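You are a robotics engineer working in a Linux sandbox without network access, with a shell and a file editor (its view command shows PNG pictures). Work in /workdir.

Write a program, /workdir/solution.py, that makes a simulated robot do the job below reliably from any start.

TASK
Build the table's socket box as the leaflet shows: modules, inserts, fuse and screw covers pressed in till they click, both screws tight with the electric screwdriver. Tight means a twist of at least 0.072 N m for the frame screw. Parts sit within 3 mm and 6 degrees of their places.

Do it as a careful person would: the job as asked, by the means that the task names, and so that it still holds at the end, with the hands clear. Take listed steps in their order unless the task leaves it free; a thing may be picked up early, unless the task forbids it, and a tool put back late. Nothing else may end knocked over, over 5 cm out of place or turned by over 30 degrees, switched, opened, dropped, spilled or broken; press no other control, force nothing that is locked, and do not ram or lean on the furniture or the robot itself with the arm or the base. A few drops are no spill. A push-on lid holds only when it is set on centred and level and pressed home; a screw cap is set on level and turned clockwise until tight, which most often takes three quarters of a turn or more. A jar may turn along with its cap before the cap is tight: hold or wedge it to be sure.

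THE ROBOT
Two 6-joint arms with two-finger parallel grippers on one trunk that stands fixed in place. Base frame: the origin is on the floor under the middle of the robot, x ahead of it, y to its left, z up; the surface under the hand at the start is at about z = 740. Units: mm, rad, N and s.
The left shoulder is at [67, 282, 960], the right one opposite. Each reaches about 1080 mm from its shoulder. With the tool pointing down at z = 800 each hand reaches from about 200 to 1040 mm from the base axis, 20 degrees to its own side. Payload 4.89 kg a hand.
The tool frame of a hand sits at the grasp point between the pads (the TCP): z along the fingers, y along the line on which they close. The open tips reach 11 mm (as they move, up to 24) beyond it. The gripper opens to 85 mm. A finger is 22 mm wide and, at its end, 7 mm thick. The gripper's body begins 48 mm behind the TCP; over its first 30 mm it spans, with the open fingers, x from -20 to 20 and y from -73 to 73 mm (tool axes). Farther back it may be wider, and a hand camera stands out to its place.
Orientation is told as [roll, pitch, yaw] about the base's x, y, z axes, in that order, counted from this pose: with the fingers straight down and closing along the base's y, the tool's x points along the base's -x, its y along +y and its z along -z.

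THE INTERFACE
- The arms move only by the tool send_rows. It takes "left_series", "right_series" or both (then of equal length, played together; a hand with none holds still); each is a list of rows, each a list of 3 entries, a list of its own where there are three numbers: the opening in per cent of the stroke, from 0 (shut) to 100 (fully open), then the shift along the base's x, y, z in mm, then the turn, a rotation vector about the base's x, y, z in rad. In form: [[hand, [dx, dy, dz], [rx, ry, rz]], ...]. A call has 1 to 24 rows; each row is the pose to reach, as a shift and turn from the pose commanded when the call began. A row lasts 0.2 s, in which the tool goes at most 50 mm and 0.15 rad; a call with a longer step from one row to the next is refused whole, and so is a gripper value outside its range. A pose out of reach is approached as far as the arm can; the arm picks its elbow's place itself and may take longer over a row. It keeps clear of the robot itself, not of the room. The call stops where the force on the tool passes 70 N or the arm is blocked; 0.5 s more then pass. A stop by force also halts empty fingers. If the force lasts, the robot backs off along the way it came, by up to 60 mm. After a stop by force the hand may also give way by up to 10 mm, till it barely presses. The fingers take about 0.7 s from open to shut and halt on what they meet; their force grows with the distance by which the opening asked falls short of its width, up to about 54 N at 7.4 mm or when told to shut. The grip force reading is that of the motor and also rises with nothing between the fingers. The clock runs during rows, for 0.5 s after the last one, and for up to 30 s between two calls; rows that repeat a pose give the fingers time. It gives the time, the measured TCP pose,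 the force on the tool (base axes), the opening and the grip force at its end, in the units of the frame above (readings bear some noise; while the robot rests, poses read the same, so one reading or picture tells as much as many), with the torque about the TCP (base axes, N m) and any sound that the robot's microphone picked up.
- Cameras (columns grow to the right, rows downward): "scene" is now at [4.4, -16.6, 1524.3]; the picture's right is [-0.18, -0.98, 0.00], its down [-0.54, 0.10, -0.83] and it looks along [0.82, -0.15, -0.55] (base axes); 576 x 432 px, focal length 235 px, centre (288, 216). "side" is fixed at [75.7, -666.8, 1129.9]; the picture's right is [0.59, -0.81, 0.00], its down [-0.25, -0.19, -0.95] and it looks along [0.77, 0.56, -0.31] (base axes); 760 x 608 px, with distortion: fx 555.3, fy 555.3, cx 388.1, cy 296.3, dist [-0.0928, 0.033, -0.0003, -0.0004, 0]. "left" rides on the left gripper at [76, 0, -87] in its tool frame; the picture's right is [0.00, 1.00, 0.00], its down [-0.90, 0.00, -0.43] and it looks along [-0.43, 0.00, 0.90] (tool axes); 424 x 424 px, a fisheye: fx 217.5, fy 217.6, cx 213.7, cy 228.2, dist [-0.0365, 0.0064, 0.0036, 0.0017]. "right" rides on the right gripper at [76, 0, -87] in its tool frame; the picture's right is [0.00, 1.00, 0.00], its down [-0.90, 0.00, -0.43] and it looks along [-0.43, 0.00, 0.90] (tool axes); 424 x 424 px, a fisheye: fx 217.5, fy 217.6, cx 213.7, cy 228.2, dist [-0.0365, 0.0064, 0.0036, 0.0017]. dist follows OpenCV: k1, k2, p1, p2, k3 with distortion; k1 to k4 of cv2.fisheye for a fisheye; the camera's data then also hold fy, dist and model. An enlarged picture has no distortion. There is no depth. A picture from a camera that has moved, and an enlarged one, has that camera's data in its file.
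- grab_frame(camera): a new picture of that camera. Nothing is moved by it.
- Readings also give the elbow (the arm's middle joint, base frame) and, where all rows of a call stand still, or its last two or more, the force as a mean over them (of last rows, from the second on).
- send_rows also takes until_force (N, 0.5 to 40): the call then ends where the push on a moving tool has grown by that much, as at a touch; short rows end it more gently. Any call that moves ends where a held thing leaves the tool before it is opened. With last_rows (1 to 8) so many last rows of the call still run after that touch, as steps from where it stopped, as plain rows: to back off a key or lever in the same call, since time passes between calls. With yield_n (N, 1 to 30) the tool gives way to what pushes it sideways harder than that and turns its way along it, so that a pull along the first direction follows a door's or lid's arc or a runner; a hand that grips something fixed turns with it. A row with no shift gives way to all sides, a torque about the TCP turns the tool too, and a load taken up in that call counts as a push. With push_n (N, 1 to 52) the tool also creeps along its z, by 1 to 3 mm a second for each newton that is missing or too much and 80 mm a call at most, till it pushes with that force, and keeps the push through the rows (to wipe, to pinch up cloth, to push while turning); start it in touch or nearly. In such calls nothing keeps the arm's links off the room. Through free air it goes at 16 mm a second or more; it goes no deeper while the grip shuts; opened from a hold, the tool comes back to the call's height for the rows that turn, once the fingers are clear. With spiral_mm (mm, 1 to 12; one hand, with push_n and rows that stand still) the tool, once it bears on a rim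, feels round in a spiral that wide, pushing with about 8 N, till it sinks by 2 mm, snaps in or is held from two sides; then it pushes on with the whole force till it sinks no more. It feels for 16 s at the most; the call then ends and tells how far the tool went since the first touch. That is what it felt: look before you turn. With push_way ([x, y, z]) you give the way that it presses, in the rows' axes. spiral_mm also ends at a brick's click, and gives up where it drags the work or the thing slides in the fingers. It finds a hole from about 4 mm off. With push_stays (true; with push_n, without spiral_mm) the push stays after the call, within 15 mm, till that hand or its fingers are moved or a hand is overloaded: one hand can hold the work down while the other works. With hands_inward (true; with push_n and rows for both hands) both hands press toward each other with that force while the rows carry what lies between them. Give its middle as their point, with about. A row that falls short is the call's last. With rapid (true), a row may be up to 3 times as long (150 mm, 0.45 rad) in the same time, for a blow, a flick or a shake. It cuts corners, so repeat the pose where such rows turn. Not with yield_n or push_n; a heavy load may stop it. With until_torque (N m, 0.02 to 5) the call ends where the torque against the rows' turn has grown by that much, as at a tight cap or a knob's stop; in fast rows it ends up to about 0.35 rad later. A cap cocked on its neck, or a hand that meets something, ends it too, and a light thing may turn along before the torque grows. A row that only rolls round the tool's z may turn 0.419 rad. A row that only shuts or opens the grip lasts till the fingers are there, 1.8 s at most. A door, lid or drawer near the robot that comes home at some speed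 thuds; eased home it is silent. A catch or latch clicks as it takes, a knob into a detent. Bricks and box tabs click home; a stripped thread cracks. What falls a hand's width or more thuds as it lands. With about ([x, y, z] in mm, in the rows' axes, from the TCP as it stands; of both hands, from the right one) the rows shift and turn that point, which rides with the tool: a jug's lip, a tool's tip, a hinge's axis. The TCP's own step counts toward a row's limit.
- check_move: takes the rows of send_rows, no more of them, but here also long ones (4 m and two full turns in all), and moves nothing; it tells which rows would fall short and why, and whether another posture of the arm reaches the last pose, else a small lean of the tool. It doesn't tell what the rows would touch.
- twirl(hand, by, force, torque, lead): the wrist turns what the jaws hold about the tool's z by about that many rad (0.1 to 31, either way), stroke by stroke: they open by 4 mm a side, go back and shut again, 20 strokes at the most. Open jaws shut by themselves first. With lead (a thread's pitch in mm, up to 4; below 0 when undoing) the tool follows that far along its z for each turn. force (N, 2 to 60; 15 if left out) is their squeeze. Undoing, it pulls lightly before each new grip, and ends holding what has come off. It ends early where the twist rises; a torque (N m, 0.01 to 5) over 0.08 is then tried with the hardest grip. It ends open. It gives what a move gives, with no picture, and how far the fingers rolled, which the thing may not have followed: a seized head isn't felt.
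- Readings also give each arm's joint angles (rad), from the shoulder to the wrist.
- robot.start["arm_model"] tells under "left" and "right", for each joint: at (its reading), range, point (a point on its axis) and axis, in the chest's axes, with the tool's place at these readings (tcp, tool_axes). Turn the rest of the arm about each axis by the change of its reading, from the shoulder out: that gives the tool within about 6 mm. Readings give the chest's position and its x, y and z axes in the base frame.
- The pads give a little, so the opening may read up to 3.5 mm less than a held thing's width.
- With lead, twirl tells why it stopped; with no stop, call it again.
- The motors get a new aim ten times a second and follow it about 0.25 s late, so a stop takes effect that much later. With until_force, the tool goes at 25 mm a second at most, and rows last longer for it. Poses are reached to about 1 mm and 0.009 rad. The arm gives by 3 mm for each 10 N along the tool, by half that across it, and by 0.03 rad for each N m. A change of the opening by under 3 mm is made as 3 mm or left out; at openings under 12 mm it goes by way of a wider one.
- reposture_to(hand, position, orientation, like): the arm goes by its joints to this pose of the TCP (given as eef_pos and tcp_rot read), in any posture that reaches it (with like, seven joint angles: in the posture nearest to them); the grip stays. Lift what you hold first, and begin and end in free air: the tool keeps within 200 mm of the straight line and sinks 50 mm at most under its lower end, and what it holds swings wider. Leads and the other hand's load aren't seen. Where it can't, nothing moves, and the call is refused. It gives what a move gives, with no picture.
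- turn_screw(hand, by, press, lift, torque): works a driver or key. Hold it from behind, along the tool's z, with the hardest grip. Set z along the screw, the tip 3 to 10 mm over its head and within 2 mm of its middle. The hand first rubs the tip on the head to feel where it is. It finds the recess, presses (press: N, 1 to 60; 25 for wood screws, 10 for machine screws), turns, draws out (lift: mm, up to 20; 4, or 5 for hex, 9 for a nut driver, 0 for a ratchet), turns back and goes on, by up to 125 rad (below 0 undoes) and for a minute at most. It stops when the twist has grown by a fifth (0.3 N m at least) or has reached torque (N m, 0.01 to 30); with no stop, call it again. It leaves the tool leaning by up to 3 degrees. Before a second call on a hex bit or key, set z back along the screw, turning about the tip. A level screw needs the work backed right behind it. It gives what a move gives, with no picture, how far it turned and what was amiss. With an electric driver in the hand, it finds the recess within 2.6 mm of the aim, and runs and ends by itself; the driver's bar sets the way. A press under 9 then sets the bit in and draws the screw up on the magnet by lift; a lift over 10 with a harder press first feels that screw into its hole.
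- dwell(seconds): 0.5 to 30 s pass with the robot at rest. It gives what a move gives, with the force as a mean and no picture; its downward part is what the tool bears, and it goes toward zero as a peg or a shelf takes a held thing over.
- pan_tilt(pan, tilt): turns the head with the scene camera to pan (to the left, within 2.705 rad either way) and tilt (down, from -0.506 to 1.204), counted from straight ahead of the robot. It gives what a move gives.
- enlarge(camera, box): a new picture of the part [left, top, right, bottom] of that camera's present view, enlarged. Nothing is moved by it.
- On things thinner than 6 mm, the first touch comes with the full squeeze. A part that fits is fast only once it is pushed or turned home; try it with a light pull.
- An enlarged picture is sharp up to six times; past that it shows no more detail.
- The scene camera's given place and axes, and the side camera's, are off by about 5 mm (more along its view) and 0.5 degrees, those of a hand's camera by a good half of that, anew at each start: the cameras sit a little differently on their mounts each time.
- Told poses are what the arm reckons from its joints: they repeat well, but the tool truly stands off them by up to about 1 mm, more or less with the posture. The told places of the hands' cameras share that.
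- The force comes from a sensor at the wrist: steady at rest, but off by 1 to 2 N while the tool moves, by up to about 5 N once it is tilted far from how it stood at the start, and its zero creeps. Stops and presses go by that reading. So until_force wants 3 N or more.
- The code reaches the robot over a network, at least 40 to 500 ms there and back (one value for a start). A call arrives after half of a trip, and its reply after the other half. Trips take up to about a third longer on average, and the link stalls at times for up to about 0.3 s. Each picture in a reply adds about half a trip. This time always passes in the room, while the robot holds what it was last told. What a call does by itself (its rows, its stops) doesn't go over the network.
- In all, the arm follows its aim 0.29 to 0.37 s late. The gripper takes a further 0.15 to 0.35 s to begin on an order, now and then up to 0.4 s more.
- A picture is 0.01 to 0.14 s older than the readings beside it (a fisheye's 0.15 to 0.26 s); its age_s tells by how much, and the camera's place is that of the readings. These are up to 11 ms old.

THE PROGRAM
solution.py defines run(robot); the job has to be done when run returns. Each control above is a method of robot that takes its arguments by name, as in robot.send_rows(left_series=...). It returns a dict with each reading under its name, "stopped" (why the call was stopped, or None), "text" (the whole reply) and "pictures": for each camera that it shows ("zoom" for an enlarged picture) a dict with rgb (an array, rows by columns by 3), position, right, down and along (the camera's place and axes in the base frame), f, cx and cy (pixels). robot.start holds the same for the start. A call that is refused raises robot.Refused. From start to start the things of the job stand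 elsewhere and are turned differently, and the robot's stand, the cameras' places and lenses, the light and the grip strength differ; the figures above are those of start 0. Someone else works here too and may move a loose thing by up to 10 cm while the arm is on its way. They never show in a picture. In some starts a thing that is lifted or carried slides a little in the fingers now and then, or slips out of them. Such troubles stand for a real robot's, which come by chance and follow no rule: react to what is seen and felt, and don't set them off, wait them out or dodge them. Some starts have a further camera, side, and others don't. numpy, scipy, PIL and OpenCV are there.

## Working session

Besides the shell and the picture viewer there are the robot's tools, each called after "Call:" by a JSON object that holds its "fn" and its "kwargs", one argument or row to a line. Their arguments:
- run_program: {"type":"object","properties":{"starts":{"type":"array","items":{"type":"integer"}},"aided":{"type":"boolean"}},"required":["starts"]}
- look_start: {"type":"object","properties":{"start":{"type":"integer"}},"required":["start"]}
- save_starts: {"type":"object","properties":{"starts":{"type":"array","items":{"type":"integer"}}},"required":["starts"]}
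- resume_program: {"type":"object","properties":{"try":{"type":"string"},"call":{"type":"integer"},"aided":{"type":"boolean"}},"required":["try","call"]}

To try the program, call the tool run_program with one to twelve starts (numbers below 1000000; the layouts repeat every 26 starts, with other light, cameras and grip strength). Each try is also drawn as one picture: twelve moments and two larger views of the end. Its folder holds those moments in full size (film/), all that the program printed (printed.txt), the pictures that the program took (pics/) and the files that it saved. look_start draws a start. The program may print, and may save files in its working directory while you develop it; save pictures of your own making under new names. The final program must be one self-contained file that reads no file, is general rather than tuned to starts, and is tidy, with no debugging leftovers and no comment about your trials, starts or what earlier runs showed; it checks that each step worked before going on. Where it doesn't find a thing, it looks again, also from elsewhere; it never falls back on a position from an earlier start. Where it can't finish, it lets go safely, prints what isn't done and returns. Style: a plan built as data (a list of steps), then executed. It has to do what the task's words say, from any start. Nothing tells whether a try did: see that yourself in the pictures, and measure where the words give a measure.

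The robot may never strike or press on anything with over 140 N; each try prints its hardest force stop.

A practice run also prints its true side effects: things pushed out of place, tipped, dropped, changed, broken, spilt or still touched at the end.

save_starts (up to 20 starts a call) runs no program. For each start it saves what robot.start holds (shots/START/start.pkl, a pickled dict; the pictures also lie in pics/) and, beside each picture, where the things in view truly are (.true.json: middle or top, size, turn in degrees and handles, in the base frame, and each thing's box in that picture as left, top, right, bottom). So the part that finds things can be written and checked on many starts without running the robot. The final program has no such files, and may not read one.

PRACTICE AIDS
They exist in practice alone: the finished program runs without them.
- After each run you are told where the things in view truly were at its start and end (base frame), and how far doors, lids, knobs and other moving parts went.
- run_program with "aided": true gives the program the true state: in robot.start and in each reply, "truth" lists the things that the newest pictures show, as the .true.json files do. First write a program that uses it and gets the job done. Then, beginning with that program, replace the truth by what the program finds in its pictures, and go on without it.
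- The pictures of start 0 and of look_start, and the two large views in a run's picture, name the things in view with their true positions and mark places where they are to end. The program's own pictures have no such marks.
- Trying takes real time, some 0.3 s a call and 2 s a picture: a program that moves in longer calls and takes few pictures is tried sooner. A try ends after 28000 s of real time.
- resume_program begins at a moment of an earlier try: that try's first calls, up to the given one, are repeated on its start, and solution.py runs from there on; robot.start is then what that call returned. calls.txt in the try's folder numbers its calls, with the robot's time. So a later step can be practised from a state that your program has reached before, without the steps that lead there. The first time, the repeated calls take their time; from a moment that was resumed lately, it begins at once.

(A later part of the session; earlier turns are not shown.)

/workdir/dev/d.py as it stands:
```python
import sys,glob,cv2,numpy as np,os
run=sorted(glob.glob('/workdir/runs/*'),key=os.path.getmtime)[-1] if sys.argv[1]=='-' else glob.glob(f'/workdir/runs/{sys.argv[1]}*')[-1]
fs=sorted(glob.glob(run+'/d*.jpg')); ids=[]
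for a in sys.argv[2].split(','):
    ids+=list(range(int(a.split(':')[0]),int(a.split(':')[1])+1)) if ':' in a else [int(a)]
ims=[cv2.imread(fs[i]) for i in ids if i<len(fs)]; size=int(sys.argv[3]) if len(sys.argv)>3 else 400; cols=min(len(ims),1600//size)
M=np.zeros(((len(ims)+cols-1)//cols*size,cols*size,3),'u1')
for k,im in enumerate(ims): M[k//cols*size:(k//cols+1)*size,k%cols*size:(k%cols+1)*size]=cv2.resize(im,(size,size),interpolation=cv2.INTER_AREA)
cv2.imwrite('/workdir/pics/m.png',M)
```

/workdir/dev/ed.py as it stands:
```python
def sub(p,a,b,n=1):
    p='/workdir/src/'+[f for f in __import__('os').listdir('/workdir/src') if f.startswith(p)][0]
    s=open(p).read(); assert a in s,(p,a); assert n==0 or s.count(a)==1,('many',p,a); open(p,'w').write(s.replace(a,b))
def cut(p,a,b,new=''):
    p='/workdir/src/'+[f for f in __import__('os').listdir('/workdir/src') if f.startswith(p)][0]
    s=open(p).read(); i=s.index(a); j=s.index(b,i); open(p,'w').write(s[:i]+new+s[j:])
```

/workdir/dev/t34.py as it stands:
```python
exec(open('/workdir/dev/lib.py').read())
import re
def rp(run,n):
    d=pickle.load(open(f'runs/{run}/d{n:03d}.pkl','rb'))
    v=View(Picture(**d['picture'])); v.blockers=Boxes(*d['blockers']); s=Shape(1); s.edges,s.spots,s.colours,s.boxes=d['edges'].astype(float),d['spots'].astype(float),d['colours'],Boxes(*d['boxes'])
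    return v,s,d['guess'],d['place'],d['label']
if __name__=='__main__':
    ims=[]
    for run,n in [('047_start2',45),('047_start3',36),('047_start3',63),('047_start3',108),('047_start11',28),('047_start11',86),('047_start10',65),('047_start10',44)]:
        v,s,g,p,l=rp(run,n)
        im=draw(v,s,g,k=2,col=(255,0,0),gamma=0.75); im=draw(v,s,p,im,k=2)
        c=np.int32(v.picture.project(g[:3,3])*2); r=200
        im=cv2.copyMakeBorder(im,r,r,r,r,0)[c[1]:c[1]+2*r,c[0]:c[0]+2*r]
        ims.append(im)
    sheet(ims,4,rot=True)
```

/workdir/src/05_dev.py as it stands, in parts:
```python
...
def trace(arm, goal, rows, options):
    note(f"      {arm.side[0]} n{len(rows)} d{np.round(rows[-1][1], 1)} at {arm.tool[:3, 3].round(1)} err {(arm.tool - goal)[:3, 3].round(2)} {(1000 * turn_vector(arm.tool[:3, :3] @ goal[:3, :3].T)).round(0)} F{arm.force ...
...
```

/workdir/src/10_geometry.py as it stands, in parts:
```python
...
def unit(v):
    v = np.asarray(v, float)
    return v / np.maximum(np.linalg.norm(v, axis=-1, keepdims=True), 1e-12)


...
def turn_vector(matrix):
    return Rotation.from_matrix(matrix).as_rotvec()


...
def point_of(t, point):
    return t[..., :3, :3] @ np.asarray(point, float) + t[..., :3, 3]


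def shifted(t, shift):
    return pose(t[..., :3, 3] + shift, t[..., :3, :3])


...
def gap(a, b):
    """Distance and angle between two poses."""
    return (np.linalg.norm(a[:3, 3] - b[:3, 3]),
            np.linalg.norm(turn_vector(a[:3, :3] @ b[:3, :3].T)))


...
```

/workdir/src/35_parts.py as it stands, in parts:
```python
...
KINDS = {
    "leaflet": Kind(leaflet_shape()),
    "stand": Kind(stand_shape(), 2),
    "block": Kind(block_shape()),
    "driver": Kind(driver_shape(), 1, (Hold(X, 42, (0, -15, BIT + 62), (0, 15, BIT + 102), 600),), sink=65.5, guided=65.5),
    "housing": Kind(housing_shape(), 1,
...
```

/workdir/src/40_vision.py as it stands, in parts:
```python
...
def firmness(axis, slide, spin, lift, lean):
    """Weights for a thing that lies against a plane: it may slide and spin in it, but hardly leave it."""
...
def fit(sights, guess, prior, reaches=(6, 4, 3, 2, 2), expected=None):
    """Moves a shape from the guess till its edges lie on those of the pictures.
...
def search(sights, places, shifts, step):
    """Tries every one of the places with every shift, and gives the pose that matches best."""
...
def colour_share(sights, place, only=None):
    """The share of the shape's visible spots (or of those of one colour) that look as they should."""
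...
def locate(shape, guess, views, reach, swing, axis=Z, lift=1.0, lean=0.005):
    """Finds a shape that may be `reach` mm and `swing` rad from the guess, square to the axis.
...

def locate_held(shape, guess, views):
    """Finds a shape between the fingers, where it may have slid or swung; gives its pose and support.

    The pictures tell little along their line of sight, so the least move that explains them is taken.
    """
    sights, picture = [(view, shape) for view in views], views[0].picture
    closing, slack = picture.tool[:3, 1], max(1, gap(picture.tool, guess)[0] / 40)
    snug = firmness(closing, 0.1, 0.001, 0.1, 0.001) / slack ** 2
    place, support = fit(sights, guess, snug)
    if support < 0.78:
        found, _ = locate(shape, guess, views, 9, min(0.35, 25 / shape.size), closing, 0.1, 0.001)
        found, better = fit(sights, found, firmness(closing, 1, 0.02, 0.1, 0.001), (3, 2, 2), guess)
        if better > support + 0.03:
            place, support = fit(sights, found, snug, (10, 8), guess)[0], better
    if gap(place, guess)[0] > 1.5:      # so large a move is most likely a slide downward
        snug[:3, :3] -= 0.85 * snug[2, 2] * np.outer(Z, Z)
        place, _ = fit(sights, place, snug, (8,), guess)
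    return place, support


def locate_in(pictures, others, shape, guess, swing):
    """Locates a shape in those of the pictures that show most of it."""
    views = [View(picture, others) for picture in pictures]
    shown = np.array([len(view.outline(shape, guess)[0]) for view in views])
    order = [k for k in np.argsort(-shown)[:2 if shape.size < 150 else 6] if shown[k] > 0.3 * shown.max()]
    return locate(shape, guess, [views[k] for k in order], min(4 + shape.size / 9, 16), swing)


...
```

View /workdir/pics/m.png

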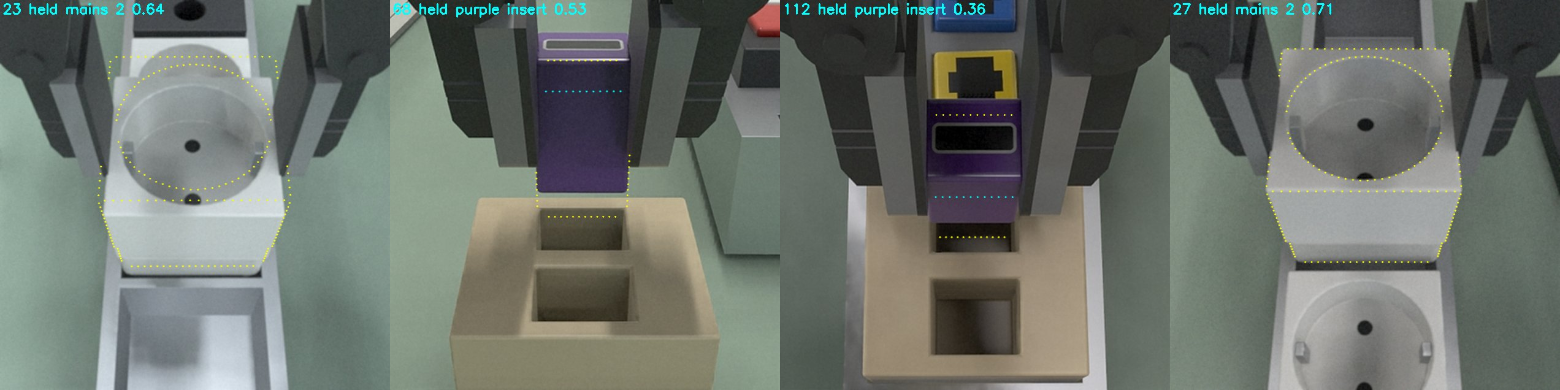

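```bash
cd /workdir; python3 dev/d.py 051_start5 142,143,144,149 400; cat dev/t37.py; grep -h 'inspect frame\|confirm frame\|inspect housing' runs/051_*/trace.txt | cut -c1-110
```

```text
__name__='x'
exec(open('/workdir/dev/t34.py').read())
E=[]
for f in sorted(glob.glob('runs/047_start*/trace.txt'))[int(sys.argv[1])::2]:
    run=f.split('/')[1]
    for m in re.finditer(r'#(\d+) held (\S+) \[(.*?)\] (\S+) ?(true-est \[(.*?)\] (.*))?$',open(f).read(),re.M):
        v,s,g,p,l=rp(run,int(m.group(1)))
        if s.size>300: continue
        q,sup=locate_held(s,g,[v]); T=v.picture.tool[:3,:3]
        d=(q-g)[:3,3]@T; a=np.degrees(turn_vector(q[:3,:3]@g[:3,:3].T)@T[:,1])
        e=(np.array(m.group(6).split(),float)+(p-q)[:3,3]) if m.group(6) else np.zeros(3)
        if np.linalg.norm(d)>1.3 or abs(a)>1.5 or sup<0.45 or np.linalg.norm((p-q)[:3,3])>1.3:
            print(run[9:],m.group(1),l[5:],'->',round(sup,2),d.round(1),round(a,1),'err',e.round(1),'old',m.group(6))
  #0 inspect housing 0.84 lead 5.0 [ 0.8 -0.4  0.1] true-est [-0.6 -0.2 -0.1] tilt 0/0
  #7 inspect housing 0.80 lead 5.0 [-0.9 -0.1 -0.9] true-est [ 0.4 -0.2  0.9] tilt 0/0
  #10 inspect housing 0.84 lead 5.0 [ 0.1 -0.1 -0.5] true-est [0.2 0.2 0.5] tilt 0/0
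  #0 inspect housing 0.72 lead 5.0 [ 0.2 -0.4 -0.4] true-est [0.3 0.  0.4] tilt 0/0
  #98 inspect frame 0.86 lead 10.0 [ 1.7 -0.1  0.6] true-est [ 0.1  0.1 -1.1] tilt 0/0
  #99 confirm frame 0.88 [ 0.   0.6 -0.5]
  #0 inspect housing 0.82 lead 5.0 [-0.1 -0.1 -0.4] true-est [-0.1  0.1  0.4] tilt 0/0
  #0 inspect housing 0.79 lead 5.0 [-0.1 -0.8 -0.1] true-est [-0.1 -0.9  0.1] tilt 0/0
  #0 inspect housing 0.75 lead 5.0 [ 1.3 -0.4 -1.1] true-est [ 0.2 -0.5  1.1] tilt 0/0
  #122 inspect frame 0.89 lead 10.0 [ 0.8 -1.4  0.4] true-est [ 0.9 -0.3 -0.9] tilt 0/0
  #123 confirm frame 0.86 [ 1.3  1.2 -0.6]
  #0 inspect housing 0.75 lead 5.0 [ 0.1 -0.  -0.9] true-est [1.  0.1 0.9] tilt 0/0
  #103 inspect frame 0.85 lead 10.0 [ 0.5  1.8 -0.4] true-est [ 0.2 -0.9 -0.1] tilt 0/0
  #104 confirm frame 0.86 [-0.1 -0.3 -1.2]
  #0 inspect housing 0.81 lead 5.0 [ 0.7 -0.  -0.7] true-est [ 0.5 -0.9  0.7] tilt 0/0
  #118 inspect frame 0.82 lead 10.0 [ 1.   0.6 -0.3] true-est [-0.1 -0.6 -0.2] tilt 0/0
  #119 confirm frame 0.86 [ 0.4  0.4 -0.8]
  #0 inspect housing 0.91 lead 5.0 [ 0.6 -0.4 -0.2] true-est [-0.2  0.3  0.2] tilt 0/0
  #142 inspect frame 0.87 lead 10.0 [0.7 7.8 0.6] true-est [ 0.3 -8.6 -1.1] tilt 0/0
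  #143 confirm frame 0.82 [ 0.7 -3.5 -0.4]
  #149 inspect frame 0.93 lead 10.0 [ 1.2 -0.  -0.4] true-est [-0.4 -0.1 -0.1] tilt 0/0
  #150 confirm frame 0.82 [-1.3  0.1 -0. ]
  #0 inspect housing 0.87 lead 5.0 [-0.4  0.2 -0.1] true-est [1.6 0.1 0.1] tilt 0/0
  #96 inspect frame 0.87 lead 10.0 [ 0.9 -0.1  0.1] true-est [ 0.1  0.6 -0.6] tilt 0/0
  #97 confirm frame 0.86 [-0.1  0.1 -0.3]
  #99 inspect frame 0.82 lead 10.0 [0.4 0.2 0. ] true-est [-0.1  0.7 -0.5] tilt 0/0
  #100 confirm frame 0.78 [-0.2  0.4 -0.7]
  #0 inspect housing 0.83 lead 5.0 [ 0.7  0.3 -0.2] true-est [ 0.6 -0.3  0.2] tilt 0/0
  #0 inspect housing 0.80 lead 5.0 [-0.7  0.4  0. ] true-est [-0.1 -0.4 -0. ] tilt 0/0
  #102 inspect frame 0.91 lead 10.0 [ 0.  -0.3 -0.5] true-est [-0.  0.  0.] tilt 0/0
  #103 confirm frame 0.85 [ 0.4 -0.7 -0.4]
  #0 inspect housing 0.83 lead 5.0 [ 0.1  0.4 -0.1] true-est [0.1 0.  0.1] tilt 0/0
```

View /workdir/pics/m.png

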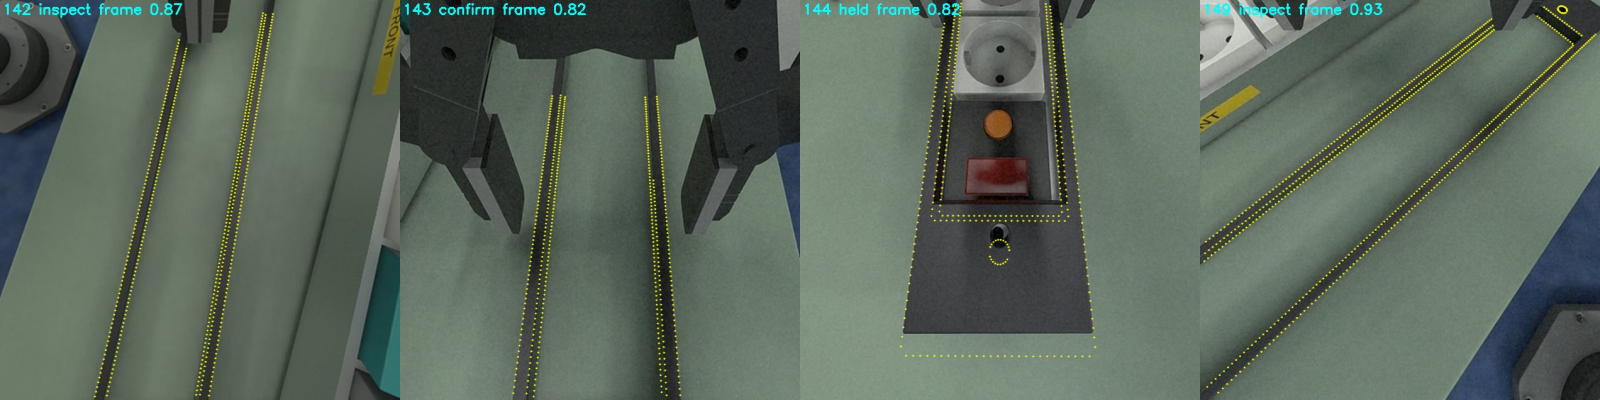

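```bash
cd /workdir; grep -n -A14 '    def edge(self' src/30_shapes.py; cat > dev/t45.py <<'EOF'
exec(open('/workdir/dev/t34.py').read().split("if __name__")[0])
for run,n,k in (('051_start3',23,'mains'),('051_start12',68,'purple insert'),('051_start5',144,'frame')):
    v,s,g,p,l=rp(run,n); s=KINDS[k].shape; sights=[(v,s)]; closing=v.picture.tool[:3,1]; T=v.picture.tool[:3,:3]
    snug = firmness(closing, 0.1, 0.001, 0.1, 0.001)
    a,sa=fit(sights,g,snug); f,sc=locate(s,g,[v],9,min(0.35,25/s.size),closing,0.1,0.001); b,sb=fit(sights,f,firmness(closing,1,0.02,0.1,0.001),(3,2,2),g)
    q,sq=locate_held(s,g,[v])
    print(l,'snug',round(sa,2),(a-g)[:3,3]@T,'search',round(sc,2),(f-g)[:3,3]@T,'refit',round(sb,2),(b-g)[:3,3]@T,'final',(q-g)[:3,3]@T,sq,[round(colour_share(sights,x),2) for x in (a,b)])
    for dz in range(-6,3): print('   ',dz,round(fit(sights,shifted(g,dz*Z),snug*100,(2,))[1],2),end='')
    print()
EOF
python3 dev/t45.py; grep -v '^      ' runs/051_start3/trace.txt | grep -A8 '#23 held' | cut -c1-140;  grep -v '^      ' runs/051_start12/trace.txt | grep -B3 -A8 '#68 held' | cut -c1-140
```

```text
106:    def edge(self, a, b, first, second, rounding=0.0, crease=None, inset=0.0):
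107-        a, b, first, second = (np.asarray(v, float) for v in (a, b, first, second))
108-        length, way = np.linalg.norm(b - a) - 2 * inset, unit(b - a)
109-        count = max(1, round(length / self.spacing))
110-        start = a + inset * way - rounding * (first + second) / (1 + first @ second)
111-        crease = 1 / (1 + 3 * rounding ** 2) if crease is None else crease
112-        rows = [[*(start + way * length * (k + 0.5) / count), *way, *first, *second, rounding, crease]
113-                for k in range(count)]
114-        self.edges = np.vstack([self.edges, rows])
115-        return self
116-
117-    def spot(self, point, normal, colour):
118-        self.spots = np.vstack([self.spots, [*point, *normal]])
119-        self.colours = np.append(self.colours, colour)
120-        return self
held mains 2 0.64 snug 0.18 [ 0.08 -0.03  0.01] search 0.77 [ 0.43 -0.   10.35] refit 0.64 [ 0.54 -0.03  9.58] final [ 0.52 -0.02  1.96] 0.6377516300702594 [np.float64(0.78), np.float64(0.89)]
    -6 0.21    -5 0.22    -4 0.2    -3 0.18    -2 0.18    -1 0.18    0 0.17    1 0.19    2 0.23
held purple insert 0.53 snug 0.53 [0.17 0.05 0.17] search 0.92 [ 1.26  0.07 -6.05] refit 0.59 [-7.01 -0.12  5.92] final [-0.79  0.07 -1.82] 0.5925106956531271 [np.float64(0.95), np.float64(0.96)]
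    -6 0.4    -5 0.33    -4 0.32    -3 0.37    -2 0.28    -1 0.43    0 0.48    1 0.27    2 0.66
held frame 0.82 snug 0.66 [-0.01  0.11  0.01] search 0.89 [-4.7   0.1   0.25] refit 0.82 [-4.63  0.1  -0.06] final [-2.99 -0.18  0.19] 0.8209135318112446 [np.float64(0.87), np.float64(0.95)]
    -6 0.21    -5 0.24    -4 0.3    -3 0.37    -2 0.5    -1 0.6    0 0.66    1 0.55    2 0.33
  #23 held 0.64 [ 0.5 -0.   2. ] -0.0 true-est [ 0.2 -0.4 -6.1] tilt 1/0
  #24 confirm housing 0.95 [ 0.6  1.7 -1. ]
  line up [0.34 0.73 0.85] 0.007
  in: touched True sunk -4.2 of 31.3 force [-1.  0.  0.] 
  push 0: sunk 4.7 moved [-0.4  0.4 -8.9]  
  push 1: sunk 4.9 moved [ 0.   0.  -0.2]  
  push 1: sunk 11.2 moved [-1.2  1.1 -6.3] it sank and bears again, or is 
  press left lean 0: first 12.8, at 40 N -0.8 [-12.   5.  40.] heard: snap
ck 184 6 fit in the charger
  #67 confirm purple insert 0.75 [-1.6 -1.9  0.2]
  take: touched -0.1 floor 0.9 force [ 1. -1.  3.]
  take: width 16.9 force [ 1. -1.  2.] seat [0.  0.7 0.1]
  #68 held 0.53 [0.2 0.  0.2] 0.0 true-est [-0.4 -2.1  5. ] tilt 0/0
  #69 confirm beige carrier 0.85 [-0.1  0.  -0.8]
  line up [-0.17  0.11 -0.75] 0.001
  in: touched False sunk 10.6 of 11.1 force [ 1. -0.  0.] 
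  #70 confirm beige carrier 0.84 [ 0.2  0.3 -0.1]
  nip left w17 stands 3.90 face 0.2
  #71 held 0.71 [-0.2  0.  -0.2] 0.0 true-est [ 0.1 -1.4  0.3] tilt 1/0
  set down True -0.2
  #72 inspect beige carrier 0.91 lead 5.0 [-0.4 -0.5 -0.3] true-est [-0.3 -1.4  0.3] tilt 0/0
```

```bash
cd /workdir; cat > /tmp/p6.py <<'EOF'
exec(open('/workdir/dev/ed.py').read())
sub('30','count = max(1, round(length / self.spacing))','count = np.clip(round(length / self.spacing), 1, 32)        # long edges must not outweigh the others')
sub('40','def locate_held(','def locate_held_old(')
sub('40','def locate_in(','''def locate_held(shape, guess, views):
    """Finds a shape between the fingers, where it may have slid or swung; gives its pose and support.

    The pictures tell little along their line of sight, so small moves and those downward are preferred.
    """
    def move(place):
        return point_of(place, shape.middle) - point_of(guess, shape.middle)

    def merit(found):
        return found[1] - 0.02 * np.linalg.norm(move(found[0]) * (1, 1, 0.4)) - 0.3 * gap(found[0], guess)[1]

    sights, picture = [(view, shape) for view in views], views[0].picture
    closing, slack = picture.tool[:3, 1], max(1, gap(picture.tool, guess)[0] / 40)
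    snug = firmness(closing, 0.1, 0.001, 0.1, 0.001) / slack ** 2
    fits = [fit(sights, guess, snug)]
    for swing in (0, min(0.35, 25 / shape.size)) if fits[0][1] < 0.78 else ():
        found, _ = locate(shape, guess, views, 9, swing, closing, 0.1, 0.001)
        sight = np.cross(closing, np.cross(unit(point_of(found, shape.middle) - picture.eye), closing))
        for weights in ((0, 0, 0), (1, 1, 1), (1, 1, 0.1)):
            back = move(found) @ (sight * weights) / max(sight @ (sight * weights), 1e-6)
            fits.append(fit(sights, shifted(found, -back * sight), snug, (4, 3, 2)))
    return max(fits, key=merit)


def locate_in(''')
EOF
python3 /tmp/p6.py; cat > dev/t37.py <<'EOF'
__name__='x'
exec(open('/workdir/dev/t34.py').read())
E=[]
for f in sorted(glob.glob('runs/047_start*/trace.txt')+glob.glob('runs/051_start*/trace.txt'))[int(sys.argv[1])::2]:
    run=f.split('/')[1]
    for m in re.finditer(r'#(\d+) held (\S+) \[(.*?)\] (\S+) ?(true-est \[(.*?)\] (.*))?$',open(f).read(),re.M):
        v,s,g,p,l=rp(run,int(m.group(1))); k=' '.join(l.split()[1:-1]).rstrip(' 12')
        if s.size>300: s=KINDS[k].shape
        T=v.picture.tool[:3,:3]; out=[]
        for fn in (locate_held_old,locate_held):
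            q,sup=fn(s,g,[v]); d=(q-g)[:3,3]@T; a=np.degrees(turn_vector(q[:3,:3]@g[:3,:3].T)@T[:,1])
            e=(np.array(m.group(6).split(),float)+(p-q)[:3,3]) if m.group(6) else np.zeros(3)
            out.append((q,sup,d,a,e))
        E.append([np.linalg.norm(o[4]) for o in out])
        if gap(out[0][0],out[1][0])[0]>1.0 or abs(out[1][3])>1.5 or out[1][1]<0.45:
            print(run[:3],run[9:],m.group(1),k,*[f"| {sup:.2f} {d[[0,2]].round(1)} {a:.0f}deg err {np.linalg.norm(e):.1f}" for q,sup,d,a,e in out],m.group(7) or '')
print(len(E),np.mean(E,0),(np.array(E)>3).sum(0))
EOF
(python3 dev/t37.py 0 > /tmp/a0.txt &  python3 dev/t37.py 1 > /tmp/a1.txt; wait); cat /tmp/a0.txt /tmp/a1.txt
```

```text
047 0 10 grommet | 0.97 [0.7 2.7] 0deg err 1.5 | 0.96 [0.2 3.4] 2deg err 1.6 tilt 1/2
047 10 41 blue insert | 0.91 [0.9 0.4] -0deg err 1.5 | 0.93 [ 1.9 -1.1] 1deg err 1.1 tilt 0/0
047 10 58 purple insert | 0.87 [-0.1  0.5] 0deg err 1.3 | 0.84 [-2.2  3.6] -1deg err 4.3 tilt 1/1
047 10 65 purple insert | 0.87 [0.2 0.1] 0deg err 1.1 | 0.88 [-1.4  2.6] 5deg err 3.2 tilt 0/4
047 10 73 purple insert | 0.79 [-0.2 -0.2] 0deg err 0.7 | 0.85 [-0.6  0.4] 2deg err 1.3 tilt 2/0
047 10 75 purple insert | 0.78 [ 0.1 -0.1] 0deg err 1.0 | 0.81 [-1.4  2.1] 4deg err 3.4 tilt 1/0
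047 10 77 purple insert | 0.80 [ 0.1 -0.1] 0deg err 1.2 | 0.81 [-1.4  2.1] 4deg err 3.5 tilt 1/0
047 10 87 fuse | 0.74 [ 0.4 -0.1] 0deg err 1.2 | 0.76 [ 1.1 -1. ] 0deg err 1.4 tilt 1/0
047 10 112 purple insert | 0.71 [-1.1 -2.8] -0deg err 2.3 | 0.82 [-4.4  1.7] 2deg err 3.7 tilt 0/0
047 10 130 screw | 0.76 [0.6 0.6] -0deg err 1.0 | 0.76 [0.5 0.8] -2deg err 0.9 tilt 1/2
047 10 140 screw | 0.48 [-0.4 -0.1] 0deg err 0.0 | 0.45 [-0.2 -0.2] -0deg err 0.0 
047 12 46 blue insert | 0.92 [1.  0.1] -0deg err 4.1 | 0.92 [ 1.9 -1.6] -3deg err 2.1 tilt 0/0
047 12 49 blue insert | 0.87 [-0.1 -0.2] 0deg err 0.3 | 0.89 [-0.7  0.8] 2deg err 1.3 tilt 1/1
047 12 51 blue insert | 0.89 [ 0.1 -0. ] 0deg err 0.7 | 0.88 [-1.6  2.5] 5deg err 3.2 tilt 0/4
047 12 62 blue insert | 0.91 [ 0.8 -0.3] -0deg err 3.8 | 0.92 [ 1.6 -1.4] -1deg err 2.5 tilt 0/0
047 3 36 blue insert | 0.89 [-0.3  0.3] 0deg err 0.8 | 0.89 [-0.2  0. ] 2deg err 1.0 tilt 1/1
047 3 43 blue insert | 0.85 [0.3 0.5] 0deg err 1.9 | 0.86 [-0.   1.1] -2deg err 1.5 tilt 90/90
047 3 46 blue insert | 0.86 [-0.8 -1. ] -0deg err 3.0 | 0.86 [-1.  -0.8] -2deg err 3.2 tilt 180/2
047 3 56 blue insert | 0.89 [ 0.3 -0.1] -0deg err 2.4 | 0.89 [-0.7  1.7] -3deg err 4.2 tilt 90/90
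047 3 63 blue insert | 0.87 [ 0.8 -0. ] -0deg err 5.6 | 0.91 [ 2.2 -1.9] -1deg err 3.3 tilt 0/2
047 3 70 blue insert | 0.91 [0.4 0.1] 0deg err 1.2 | 0.91 [-0.3  1.2] 3deg err 2.2 tilt 1/1
047 3 72 blue insert | 0.91 [ 0.3 -0.1] 0deg err 1.2 | 0.91 [-0.1  0.6] 3deg err 1.8 tilt 1/1
047 3 74 blue insert | 0.83 [0.1 0. ] 0deg err 1.9 | 0.82 [-1.3  2.2] 4deg err 4.2 tilt 1/3
047 3 86 purple insert | 0.60 [0.4 0.2] -0deg err 2.3 | 0.70 [ 0.1 -0.5] -6deg err 2.7 tilt 1/0
047 3 89 purple insert | 0.82 [-0.1 -0.2] 0deg err 0.7 | 0.85 [-2.9  3.9] 7deg err 5.1 tilt 0/4
047 3 108 purple insert | 0.90 [-0.7 -0. ] 0deg err 1.3 | 0.91 [-2.2  2. ] -1deg err 3.4 tilt 1/1
047 3 111 purple insert | 0.84 [-0.4 -0.1] 0deg err 1.1 | 0.89 [-3.   3.8] 6deg err 5.2 tilt 0/4
047 3 123 purple insert | 0.81 [-0.1 -0.1] 0deg err 2.1 | 0.81 [-2.  3.] 7deg err 5.5 tilt 1/5
047 8 67 blue insert | 0.51 [0.1 0. ] -0deg err 0.0 | 0.58 [1.2 7.7] -1deg err 0.0 
047 8 69 blue insert | 0.47 [0.4 0.2] 0deg err 0.0 | 0.57 [-0.1  1.8] 0deg err 0.0 
047 8 71 blue insert | 0.54 [0.5 0.3] 0deg err 0.0 | 0.86 [-8.  10.2] 7deg err 0.0 
047 8 73 blue insert | 0.01 [-0.  0.] 0deg err 0.0 | 0.01 [-0.  0.] 0deg err 0.0 
051 0 49 blue insert | 0.79 [-0.2  0.4] 0deg err 1.2 | 0.81 [-2.7  4.1] -1deg err 4.3 tilt 0/0
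051 0 52 blue insert | 0.65 [ 0. -0.] 0deg err 2.0 | 0.93 [ 1.  -0.8] 3deg err 1.0 tilt 1/0
051 11 3 inlet | 0.88 [0.4 0.2] -0deg err 1.0 | 0.89 [-1.3  1.3] -7deg err 1.9 tilt 3/0
051 11 13 switch | 0.77 [0.3 0.4] 0deg err 2.9 | 0.80 [ 1.6 -0.6] 1deg err 1.9 tilt 0/0
051 11 30 blue insert | 0.80 [-0.4  0.4] 0deg err 0.8 | 0.79 [-2.9  4.1] -0deg err 4.8 tilt 1/0
051 11 37 blue insert | 0.86 [-0.3 -0.5] 0deg err 0.7 | 0.86 [-0.7 -0. ] 2deg err 1.1 tilt 0/0
051 11 39 blue insert | 0.92 [ 0.2 -0.2] 0deg err 1.0 | 0.92 [-0.   0.1] 2deg err 1.0 tilt 0/0
051 11 50 purple insert | 0.87 [-1.1 -0.3] 0deg err 1.2 | 0.88 [-2.1  0.7] 1deg err 1.1 tilt 1/0
051 11 57 purple insert | 0.86 [-0.1 -0.3] 0deg err 0.6 | 0.91 [-2.6  3.3] 7deg err 4.8 tilt 0/0
051 11 71 fuse | 0.68 [-0.3 -0.5] 0deg err 1.6 | 0.68 [ 0.5 -1.6] -1deg err 0.6 tilt 0/0
051 13 15 mains | 0.76 [0.5 3. ] -0deg err 3.4 | 0.78 [-0.2  6.6] 0deg err 0.9 tilt 0/0
051 13 17 mains | 0.79 [0.3 1.4] -0deg err 2.1 | 0.79 [-0.8  3.8] 0deg err 1.6 tilt 0/0
051 13 19 mains | 0.82 [-0.4  1.2] 0deg err 1.5 | 0.82 [-1.   2.3] 0deg err 1.4 tilt 0/0
051 13 38 blue insert | 0.91 [-0.3  0.4] 0deg err 1.6 | 0.91 [-0.   0.1] 2deg err 1.9 tilt 1/0
051 13 83 fuse | 0.62 [-0.4 -0. ] -0deg err 1.0 | 0.62 [-4.5  5.2] 3deg err 6.8 tilt 89/90
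051 13 100 blue insert | 0.86 [0.9 1. ] -0deg err 1.4 | 0.88 [-0.   3.5] 4deg err 1.5 tilt 0/0
051 13 102 blue insert | 0.82 [-0.1  0.2] -0deg err 1.5 | 0.86 [-1.2  3.4] 8deg err 2.3 tilt 1/0
051 13 124 frame | 0.80 [ 1. -1.] 0deg err 4.4 | 0.81 [0.7 1.7] 2deg err 2.6 tilt 2/0
051 13 132 screw | 0.77 [0.2 0.1] -0deg err 0.0 | 0.80 [0.2 0.1] -2deg err 0.0 
051 13 147 screw | 0.70 [-0.3 -0.2] -0deg err 1.5 | 0.71 [-0.2 -0.4] -3deg err 1.6 tilt 2/0
051 4 9 inlet | 0.81 [-0.5 -0.3] 0deg err 1.4 | 0.94 [-5.9  4.5] -7deg err 8.3 tilt 0/0
051 4 47 blue insert | 0.74 [0.8 0.9] 0deg err 2.7 | 0.87 [-0.3  3.1] 2deg err 1.2 tilt 90/90
051 4 116 green insert | 0.86 [-0.6 -0.3] 0deg err 2.0 | 0.86 [ 1.4 -4.4] -3deg err 6.5 tilt 0/0
051 4 120 frame | 0.60 [ 1.2 -0.3] 0deg err 2.8 | 0.76 [-0.3  5.4] 4deg err 3.5 tilt 2/1
051 6 57 purple insert | 0.80 [-0.8 -0. ] 0deg err 0.7 | 0.80 [-2.9  2.9] -1deg err 4.0 tilt 1/0
051 6 70 fuse | 0.71 [-0.4 -0.3] -0deg err 1.1 | 0.75 [ 0.2 -1.1] -2deg err 1.1 tilt 3/0
051 6 120 screw | 0.63 [0.4 0.4] -0deg err 0.0 | 0.65 [0.4 0.4] -2deg err 0.0 
051 6 131 cover | 0.74 [-1.2 -0.6] -0deg err 20.1 | 0.94 [-1.2 -0.9] -5deg err 20.4 tilt 0/0
051 6 133 cover | 0.68 [-0.4  0.3] -0deg err 19.6 | 0.93 [-0.1 -0.1] -5deg err 20.2 tilt 0/0
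051 6 135 cover | 0.69 [0.1 0.1] -0deg err 20.0 | 0.94 [ 0.1 -0.1] -5deg err 20.2 tilt 0/0
051 8 78 blue insert | 0.81 [3.3 4.4] 0deg err 6.8 | 0.81 [3.3 4.4] -5deg err 6.9 tilt 1/0
051 8 80 blue insert | 0.68 [-0.1 -0. ] -0deg err 5.6 | 0.87 [ 0.2 -1.8] -29deg err 4.5 tilt 1/0
051 8 88 yellow insert | 0.85 [-0.1  0.2] -0deg err 0.8 | 0.85 [-2.3  3.2] -2deg err 3.3 tilt 1/0
051 8 100 green insert | 0.89 [ 0.7 -0. ] -0deg err 1.5 | 0.83 [-2.7  3.8] -1deg err 4.0 tilt 1/0
051 8 113 screw | 0.61 [0. 0.] -0deg err 0.3 | 0.66 [0.1 0.1] -3deg err 0.2 tilt 1/0
051 8 115 screw | 0.58 [0. 0.] -0deg err 0.2 | 0.66 [0.1 0.1] -2deg err 0.1 tilt 1/0
051 8 126 screw | 0.69 [0.1 0.2] -0deg err 0.0 | 0.71 [0.1 0.2] -2deg err 0.0 
291 [1.8  2.03] [21 41]
047 1 32 blue insert | 0.85 [-0.7 -0. ] 0deg err 0.9 | 0.85 [-0.5 -0.2] 2deg err 1.1 tilt 179/2
047 1 38 blue insert | 0.92 [1.  1.8] 0deg err 20.9 | 0.92 [2.5 0.2] 3deg err 22.0 tilt 108/2
047 11 28 blue insert | 0.75 [-1.1 -0.1] 0deg err 1.0 | 0.75 [-3.3  3.1] -1deg err 4.4 tilt 1/0
047 11 35 blue insert | 0.90 [ 0.  -0.2] 0deg err 0.9 | 0.90 [-0.6  0.7] 3deg err 1.7 tilt 0/0
047 11 37 blue insert | 0.90 [ 0.2 -0. ] 0deg err 0.5 | 0.88 [-0.9  1.7] 3deg err 2.5 tilt 0/0
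047 11 39 blue insert | 0.86 [ 0. -0.] 0deg err 0.6 | 0.87 [-1.4  2.3] 4deg err 3.1 tilt 0/3
047 11 47 purple insert | 0.55 [-0.4 -0.4] -0deg err 0.8 | 0.80 [-3.1  3. ] -0deg err 4.6 tilt 1/0
047 11 50 purple insert | 0.57 [0.3 0.2] -0deg err 1.4 | 0.86 [-1.2  2.9] 5deg err 4.3 tilt 0/1
047 11 52 purple insert | 0.89 [ 0.1 -0. ] 0deg err 1.2 | 0.90 [-1.4  2.4] 5deg err 3.6 tilt 1/3
047 11 60 purple insert | 0.81 [-0.  -0.1] 0deg err 1.9 | 0.83 [-1.5  2.2] 4deg err 4.4 tilt 0/0
047 11 62 purple insert | 0.86 [ 0.  -0.1] 0deg err 1.1 | 0.86 [-1.4  2.2] 4deg err 3.7 tilt 1/3
047 11 74 purple insert | 0.73 [0.8 0.5] 0deg err 1.8 | 0.82 [-0.6  3. ] 4deg err 4.5 tilt 1/2
047 11 78 purple insert | 0.89 [-0.1 -0.7] 0deg err 4.6 | 0.89 [-0.1 -0.8] 2deg err 4.6 tilt 2/0
047 11 86 purple insert | 0.86 [0.3 0.1] 0deg err 1.7 | 0.88 [-1.   2.4] 4deg err 4.2 tilt 1/4
047 2 45 blue insert | 0.89 [-1.1 -0.2] 0deg err 0.5 | 0.88 [-0.9 -0.7] 2deg err 0.9 tilt 1/1
047 2 48 blue insert | 0.93 [0.6 0.1] 0deg err 0.8 | 0.93 [-0.4  1.6] 4deg err 2.5 tilt 1/0
047 2 50 blue insert | 0.89 [0.2 0. ] 0deg err 1.6 | 0.89 [-0.8  1.7] 4deg err 3.4 tilt 0/0
047 2 54 blue insert | 0.88 [0.7 0.2] 0deg err 1.5 | 0.90 [0.6 0.4] 3deg err 1.7 tilt 1/2
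047 2 64 blue insert | 0.93 [0.7 0.2] 0deg err 0.9 | 0.94 [0.4 0.8] 3deg err 1.2 tilt 1/0
047 2 66 blue insert | 0.92 [ 0.3 -0.1] 0deg err 1.3 | 0.91 [-0.1  0.7] 3deg err 1.8 tilt 1/1
047 2 68 blue insert | 0.87 [ 0.2 -0. ] 0deg err 1.2 | 0.89 [-0.9  1.8] 4deg err 2.9 tilt 0/3
047 2 80 purple insert | 0.59 [-0.1 -0.1] -0deg err 1.0 | 0.85 [-2.6  3.3] -1deg err 3.3 tilt 0/0
047 2 83 purple insert | 0.93 [0.6 0.3] 0deg err 1.0 | 0.93 [-0.4  2. ] 5deg err 2.7 tilt 0/0
047 2 85 purple insert | 0.91 [ 0.3 -0. ] 0deg err 1.1 | 0.92 [-0.7  1.6] 5deg err 3.0 tilt 0/0
047 2 87 purple insert | 0.92 [ 0.2 -0. ] 0deg err 1.2 | 0.93 [-0.9  1.7] 4deg err 3.1 tilt 0/0
047 2 99 fuse | 0.65 [ 0.3 -0.2] 0deg err 1.5 | 0.66 [ 0.9 -1. ] 0deg err 1.1 tilt 0/0
047 2 112 yellow insert | 0.97 [ 0.2 -0.2] 0deg err 1.8 | 0.97 [-0.1  0.2] 3deg err 2.3 tilt 1/2
047 2 141 screw | 0.56 [-1.  -0.5] 0deg err 0.0 | 0.54 [-3.3  2.6] 1deg err 0.0 
047 2 148 screw | 0.62 [0.9 0.8] -0deg err 0.0 | 0.67 [1.  0.7] -3deg err 0.0 
047 2 150 screw | 0.60 [0.6 0.6] -0deg err 0.0 | 0.68 [0.7 0.5] -4deg err 0.0 
047 2 171 cover | 0.69 [ 0.5 -0. ] 0deg err 21.3 | 0.69 [ 1.1 -1. ] 1deg err 22.2 tilt 0/0
047 4 14 inlet | 0.78 [-0.   0.4] -0deg err 1.6 | 0.79 [-0.   0.3] 2deg err 1.4 tilt 90/90
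047 4 33 switch | 0.83 [0.7 2.1] 0deg err 2.2 | 0.83 [0.6 2.6] 2deg err 2.7 tilt 1/2
047 4 52 blue insert | 0.87 [-0.7 -0.1] 0deg err 1.0 | 0.86 [-0.5 -0.5] 2deg err 0.8 tilt 180/0
047 7 60 purple insert | 0.94 [ 0.1 -0.1] 0deg err 2.4 | 0.94 [-0.8  1.5] 6deg err 4.2 tilt 180/0
047 7 62 purple insert | 0.91 [ 0.2 -0.1] 0deg err 1.3 | 0.91 [-0.4  1.1] 5deg err 2.6 tilt 180/0
047 7 73 purple insert | 0.66 [0.3 0.2] -0deg err 2.5 | 0.85 [0.1 0.2] -2deg err 2.5 tilt 91/90
047 7 76 purple insert | 0.84 [ 0.3 -0.3] -0deg err 2.7 | 0.94 [ 0.1 -0.1] -2deg err 2.9 tilt 0/2
047 7 83 purple insert | 0.87 [ 0.3 -0.1] 0deg err 1.5 | 0.88 [-0.7  1.5] 4deg err 3.1 tilt 1/0
047 7 85 purple insert | 0.88 [ 0.3 -0.1] 0deg err 1.5 | 0.89 [-0.7  1.6] 4deg err 3.4 tilt 1/2
047 9 17 mains | 0.78 [1.  3.9] 0deg err 0.5 | 0.80 [1.3 4.9] 2deg err 0.8 tilt 1/2
047 9 45 blue insert | 0.87 [ 0.4 -0.2] -0deg err 2.4 | 0.90 [-0.3  0.9] -2deg err 3.7 tilt 1/2
047 9 48 blue insert | 0.86 [ 0.  -0.1] 0deg err 1.1 | 0.89 [-1.9  2.9] 6deg err 4.7 tilt 0/3
047 9 56 blue insert | 0.62 [0.1 0.1] -0deg err 0.8 | 0.78 [-1.8  3.4] 6deg err 4.3 tilt 1/1
047 9 58 blue insert | 0.91 [ 0.2 -0. ] 0deg err 0.7 | 0.90 [-1.2  2.2] 5deg err 2.9 tilt 1/1
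047 9 60 blue insert | 0.89 [0.1 0.1] 0deg err 0.7 | 0.90 [-1.5  2.6] 4deg err 3.5 tilt 0/4
051 1 96 green insert | 0.73 [0.1 0. ] 0deg err 0.9 | 0.91 [ 3.6 -6.1] 1deg err 6.4 tilt 0/0
051 1 104 screw | 0.79 [0.  0.2] -0deg err 0.0 | 0.78 [0.1 0.1] -2deg err 0.0 
051 1 119 screw | 0.64 [0.1 0. ] -0deg err 0.8 | 0.73 [0.1 0.1] -2deg err 0.9 tilt 2/0
051 12 51 blue insert | 0.68 [3.  0.5] 0deg err 0.9 | 0.88 [2.8 1. ] 2deg err 0.8 tilt 1/0
051 12 57 blue insert | 0.79 [-1.1 -0.1] -0deg err 1.2 | 0.78 [-2.2  1.4] 1deg err 2.2 tilt 1/0
051 12 68 purple insert | 0.59 [-0.8 -1.8] -0deg err 3.6 | 0.88 [ 1.3 -6. ] -33deg err 6.2 tilt 0/0
051 12 71 purple insert | 0.71 [-0.2 -0.2] 0deg err 1.4 | 0.73 [-0.9  0.7] 1deg err 2.0 tilt 1/0
051 12 88 fuse | 0.53 [-0.6 -0. ] -0deg err 5.3 | 0.50 [ 3.1 -3.7] 4deg err 1.7 tilt 125/90
051 12 93 fuse | 0.45 [0.1 0.1] -0deg err 3.5 | 0.73 [-0.   1.2] 24deg err 4.5 tilt 113/90
051 3 7 grommet | 0.94 [ 0.4 -0.2] 0deg err 1.1 | 0.94 [-0.5  0.8] 3deg err 1.6 tilt 0/0
051 3 9 grommet | 0.94 [ 0.3 -0.1] 0deg err 2.0 | 0.94 [-0.4  0.7] 4deg err 2.0 tilt 1/0
051 3 13 switch | 0.80 [0.3 3.2] -0deg err 2.7 | 0.79 [-0.7  4.3] -0deg err 3.4 tilt 1/0
051 3 19 mains | 0.76 [0.4 1.2] 0deg err 3.6 | 0.78 [-1.8  4.9] 0deg err 0.8 tilt 0/0
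051 3 23 mains | 0.64 [0.5 2. ] -0deg err 6.1 | 0.67 [ 0.4 10.4] 0deg err 2.3 tilt 1/0
051 3 36 blue insert | 0.92 [-0.5  0.2] 0deg err 1.2 | 0.92 [-0.3 -0.2] 2deg err 1.6 tilt 0/0
051 3 44 blue insert | 0.83 [-0.4  0.3] -0deg err 1.4 | 0.83 [-0.4  0.2] -2deg err 1.3 tilt 1/1
051 3 47 grey carrier | 0.76 [0.3 1.5] 0deg err 0.6 | 0.78 [-0.7  2.9] -0deg err 1.7 tilt 0/0
051 3 58 purple insert | 0.58 [-0.1 -0.1] 0deg err 2.1 | 0.78 [-3.7  4.6] -1deg err 4.5 tilt 1/0
051 3 90 yellow insert | 0.78 [-0.1  0.3] 0deg err 0.7 | 0.79 [-0.8  1.4] 2deg err 1.9 tilt 1/0
051 3 146 cover | 0.75 [ 0.1 -0.1] -0deg err 20.6 | 0.78 [ 0.7 -0.9] 0deg err 21.5 tilt 0/0
051 5 31 mains | 0.52 [0.1 0.7] -0deg err 1.7 | 0.80 [-0.4  3.2] -0deg err 1.3 tilt 0/0
051 5 48 blue insert | 0.90 [-0.5  0. ] 0deg err 2.3 | 0.90 [-0.5 -0.2] 2deg err 2.4 tilt 90/90
051 5 57 grey carrier | 0.86 [-0.1  5.4] 0deg err 0.3 | 0.86 [0.5 6. ] 2deg err 1.2 tilt 2/0
051 5 59 grey carrier | 0.80 [-0.1  0.6] 0deg err 0.6 | 0.81 [0.6 0.7] 2deg err 0.5 tilt 2/1
051 5 61 grey carrier | 0.80 [-0.2  0.4] 0deg err 1.1 | 0.80 [0.1 0.7] 2deg err 1.4 tilt 2/0
051 5 70 purple insert | 0.60 [0.1 0. ] -0deg err 1.0 | 0.85 [-2.   2.8] -1deg err 3.4 tilt 1/0
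051 5 73 purple insert | 0.70 [0.7 1. ] -0deg err 1.9 | 0.90 [-1.3  4.1] 1deg err 2.2 tilt 0/0
051 5 117 yellow insert | 0.96 [ 0.  -0.4] 0deg err 1.7 | 0.97 [-0.1 -0. ] 3deg err 1.9 tilt 0/0
051 5 119 yellow insert | 0.97 [ 0.2 -0.2] 0deg err 1.2 | 0.97 [-0.1  0.3] 3deg err 1.3 tilt 0/0
051 5 125 purple insert | 0.73 [-0.1 -0.1] 0deg err 1.2 | 0.99 [-2.5  4. ] 1deg err 4.3 tilt 0/0
051 5 140 green insert | 0.94 [ 0.2 -0.2] 0deg err 1.0 | 0.94 [0.  0.1] 2deg err 1.3 tilt 1/0
051 5 144 frame | 0.68 [-3.6  1.5] -0deg err 2.6 | 0.68 [-3.5 -0.1] -1deg err 1.6 tilt 1/0
051 5 146 frame | 0.77 [-3.4  1.6] -0deg err 2.6 | 0.75 [-4.2 -1.6] -1deg err 1.4 tilt 1/0
051 5 148 frame | 0.73 [-1.5  0.1] -0deg err 4.1 | 0.82 [-4.7  1. ] 3deg err 2.1 tilt 3/1
051 5 151 frame | 0.78 [-0.5  0.2] 0deg err 1.2 | 0.79 [-1.4  2. ] 1deg err 2.7 tilt 0/0
051 5 167 screw | 0.38 [-0.6 -0.2] 0deg err 0.0 | 0.49 [-12.3  13.1] -3deg err 0.0 
292 [1.76 2.04] [22 44]
```

```bash
cd /workdir; cat > /tmp/p7.py <<'EOF'
exec(open('/workdir/dev/ed.py').read())
cut('40','def locate_held(','def locate_in(','''def locate_held(shape, guess, views):
    """Finds a shape between the fingers, where it may have slid or swung; gives its pose and support.

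    The pictures tell little along their line of sight, so the least move or a slide straight down is taken.
    """
    sights, picture = [(view, shape) for view in views], views[0].picture
    closing, slack = picture.tool[:3, 1], max(1, gap(picture.tool, guess)[0] / 40)
    snug = firmness(closing, 0.1, 0.001, 0.1, 0.001) / slack ** 2
    fits = [fit(sights, guess, snug)]
    if fits[0][1] < 0.78:
        found, _ = locate(shape, guess, views, 9, min(0.35, 25 / shape.size), closing, 0.1, 0.001)
        found, _ = fit(sights, found, firmness(closing, 1, 0.02, 0.1, 0.001), (3, 2, 2), guess)
        fits.append(fit(sights, found, snug, (10, 8, 2), guess))
    if fits[0][1] < 0.78 or gap(fits[0][0], guess)[0] > 1.5:
        fits.append(fit(sights, search(sights, [guess], -np.arange(1, 14, 0.3)[:, None] * Z, 0.3), snug))
    return max(fits, key=lambda found: found[1] - 0.015 * np.linalg.norm((found[0] - guess)[:3, 3] * (1, 1, 0.5)))


''')
EOF
python3 /tmp/p7.py; python3 - <<'EOF'
s=open('/workdir/dev/t37.py').read()
s=s.replace("        E.append([np.linalg.norm(o[4]) for o in out])\n        if gap(out[0][0],out[1][0])[0]>1.0 or abs(out[1][3])>1.5 or out[1][1]<0.45:","        if np.linalg.norm(out[0][4])<12: E.append([np.linalg.norm(o[4]) for o in out])\n        if gap(out[0][0],out[1][0])[0]>1.5:")
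open('/workdir/dev/t37.py','w').write(s)
EOF
(python3 dev/t37.py 0 > /tmp/a0.txt &  python3 dev/t37.py 1 > /tmp/a1.txt; wait); cat /tmp/a0.txt /tmp/a1.txt | cut -c1-110 | tail -40
```

```text
047 10 112 purple insert | 0.71 [-1.1 -2.8] -0deg err 2.3 | 0.76 [-2.9 13.9] 0deg err 15.6 tilt 0/0
047 8 67 blue insert | 0.51 [0.1 0. ] -0deg err 0.0 | 0.60 [0.  5.5] -0deg err 0.0 
051 11 50 purple insert | 0.87 [-1.1 -0.3] 0deg err 1.2 | 0.80 [-2.7  1.7] 0deg err 2.1 tilt 1/0
051 13 15 mains | 0.76 [0.5 3. ] -0deg err 3.4 | 0.77 [-0.1  6.4] 0deg err 0.9 tilt 0/0
051 13 100 blue insert | 0.86 [0.9 1. ] -0deg err 1.4 | 0.91 [-1.   3.8] 0deg err 2.2 tilt 0/0
051 13 124 frame | 0.80 [ 1. -1.] 0deg err 4.4 | 0.53 [-0.2  0. ] 0deg err 3.0 tilt 2/0
051 4 47 blue insert | 0.74 [0.8 0.9] 0deg err 2.7 | 0.81 [-0.1  3. ] 0deg err 1.4 tilt 90/90
051 6 3 inlet | 0.65 [0.2 0.1] 0deg err 1.5 | 0.85 [-0.4  1.6] 0deg err 2.7 tilt 0/0
051 6 139 cover | 0.78 [-0.4 -4.3] -0deg err 0.0 | 0.33 [-0.   3.7] -0deg err 0.0 
283 [1.28 1.36] [13 16]
047 1 38 blue insert | 0.92 [1.  1.8] 0deg err 20.9 | 0.66 [0.1 5.8] 0deg err 19.7 tilt 108/2
047 11 28 blue insert | 0.75 [-1.1 -0.1] 0deg err 1.0 | 0.66 [-2.4  1.5] 0deg err 2.6 tilt 1/0
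047 11 47 purple insert | 0.55 [-0.4 -0.4] -0deg err 0.8 | 0.68 [-2.1  1.3] 0deg err 2.7 tilt 1/0
047 11 74 purple insert | 0.73 [0.8 0.5] 0deg err 1.8 | 0.65 [-0.2  1.8] -0deg err 3.3 tilt 1/2
047 2 45 blue insert | 0.89 [-1.1 -0.2] 0deg err 0.5 | 0.84 [-2.2  1.3] 0deg err 1.6 tilt 1/1
047 4 21 inlet | 0.88 [-2.6 -3.8] -0deg err 1.7 | 0.40 [0.8 1.3] 0deg err 7.6 tilt 0/0
047 7 54 purple insert | 0.56 [-0.3 -0.3] -0deg err 1.1 | 0.82 [-1.4  0.9] 0deg err 1.1 tilt 179/0
051 12 51 blue insert | 0.68 [3.  0.5] 0deg err 0.9 | 0.28 [0.2 0.1] 0deg err 2.1 tilt 1/0
051 3 19 mains | 0.76 [0.4 1.2] 0deg err 3.6 | 0.66 [-1.2  4. ] 0deg err 0.7 tilt 0/0
051 3 23 mains | 0.64 [0.5 2. ] -0deg err 6.1 | 0.64 [ 0.1 10.8] -0deg err 2.8 tilt 1/0
051 5 31 mains | 0.52 [0.1 0.7] -0deg err 1.7 | 0.77 [-0.1  2.9] -0deg err 0.9 tilt 0/0
051 5 57 grey carrier | 0.86 [-0.1  5.4] 0deg err 0.3 | 0.66 [-2.5  8.7] -0deg err 4.0 tilt 2/0
051 5 73 purple insert | 0.70 [0.7 1. ] -0deg err 1.9 | 0.84 [-0.   2.3] -0deg err 0.8 tilt 0/0
051 5 144 frame | 0.68 [-3.6  1.5] -0deg err 2.6 | 0.41 [-0.1  0. ] 0deg err 5.0 tilt 1/0
051 5 146 frame | 0.77 [-3.4  1.6] -0deg err 2.6 | 0.40 [-0.  0.] 0deg err 5.0 tilt 1/0
051 5 148 frame | 0.73 [-1.5  0.1] -0deg err 4.1 | 0.38 [-0.  4.] -0deg err 4.6 tilt 3/1
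285 [1.29 1.45] [15 21]
```

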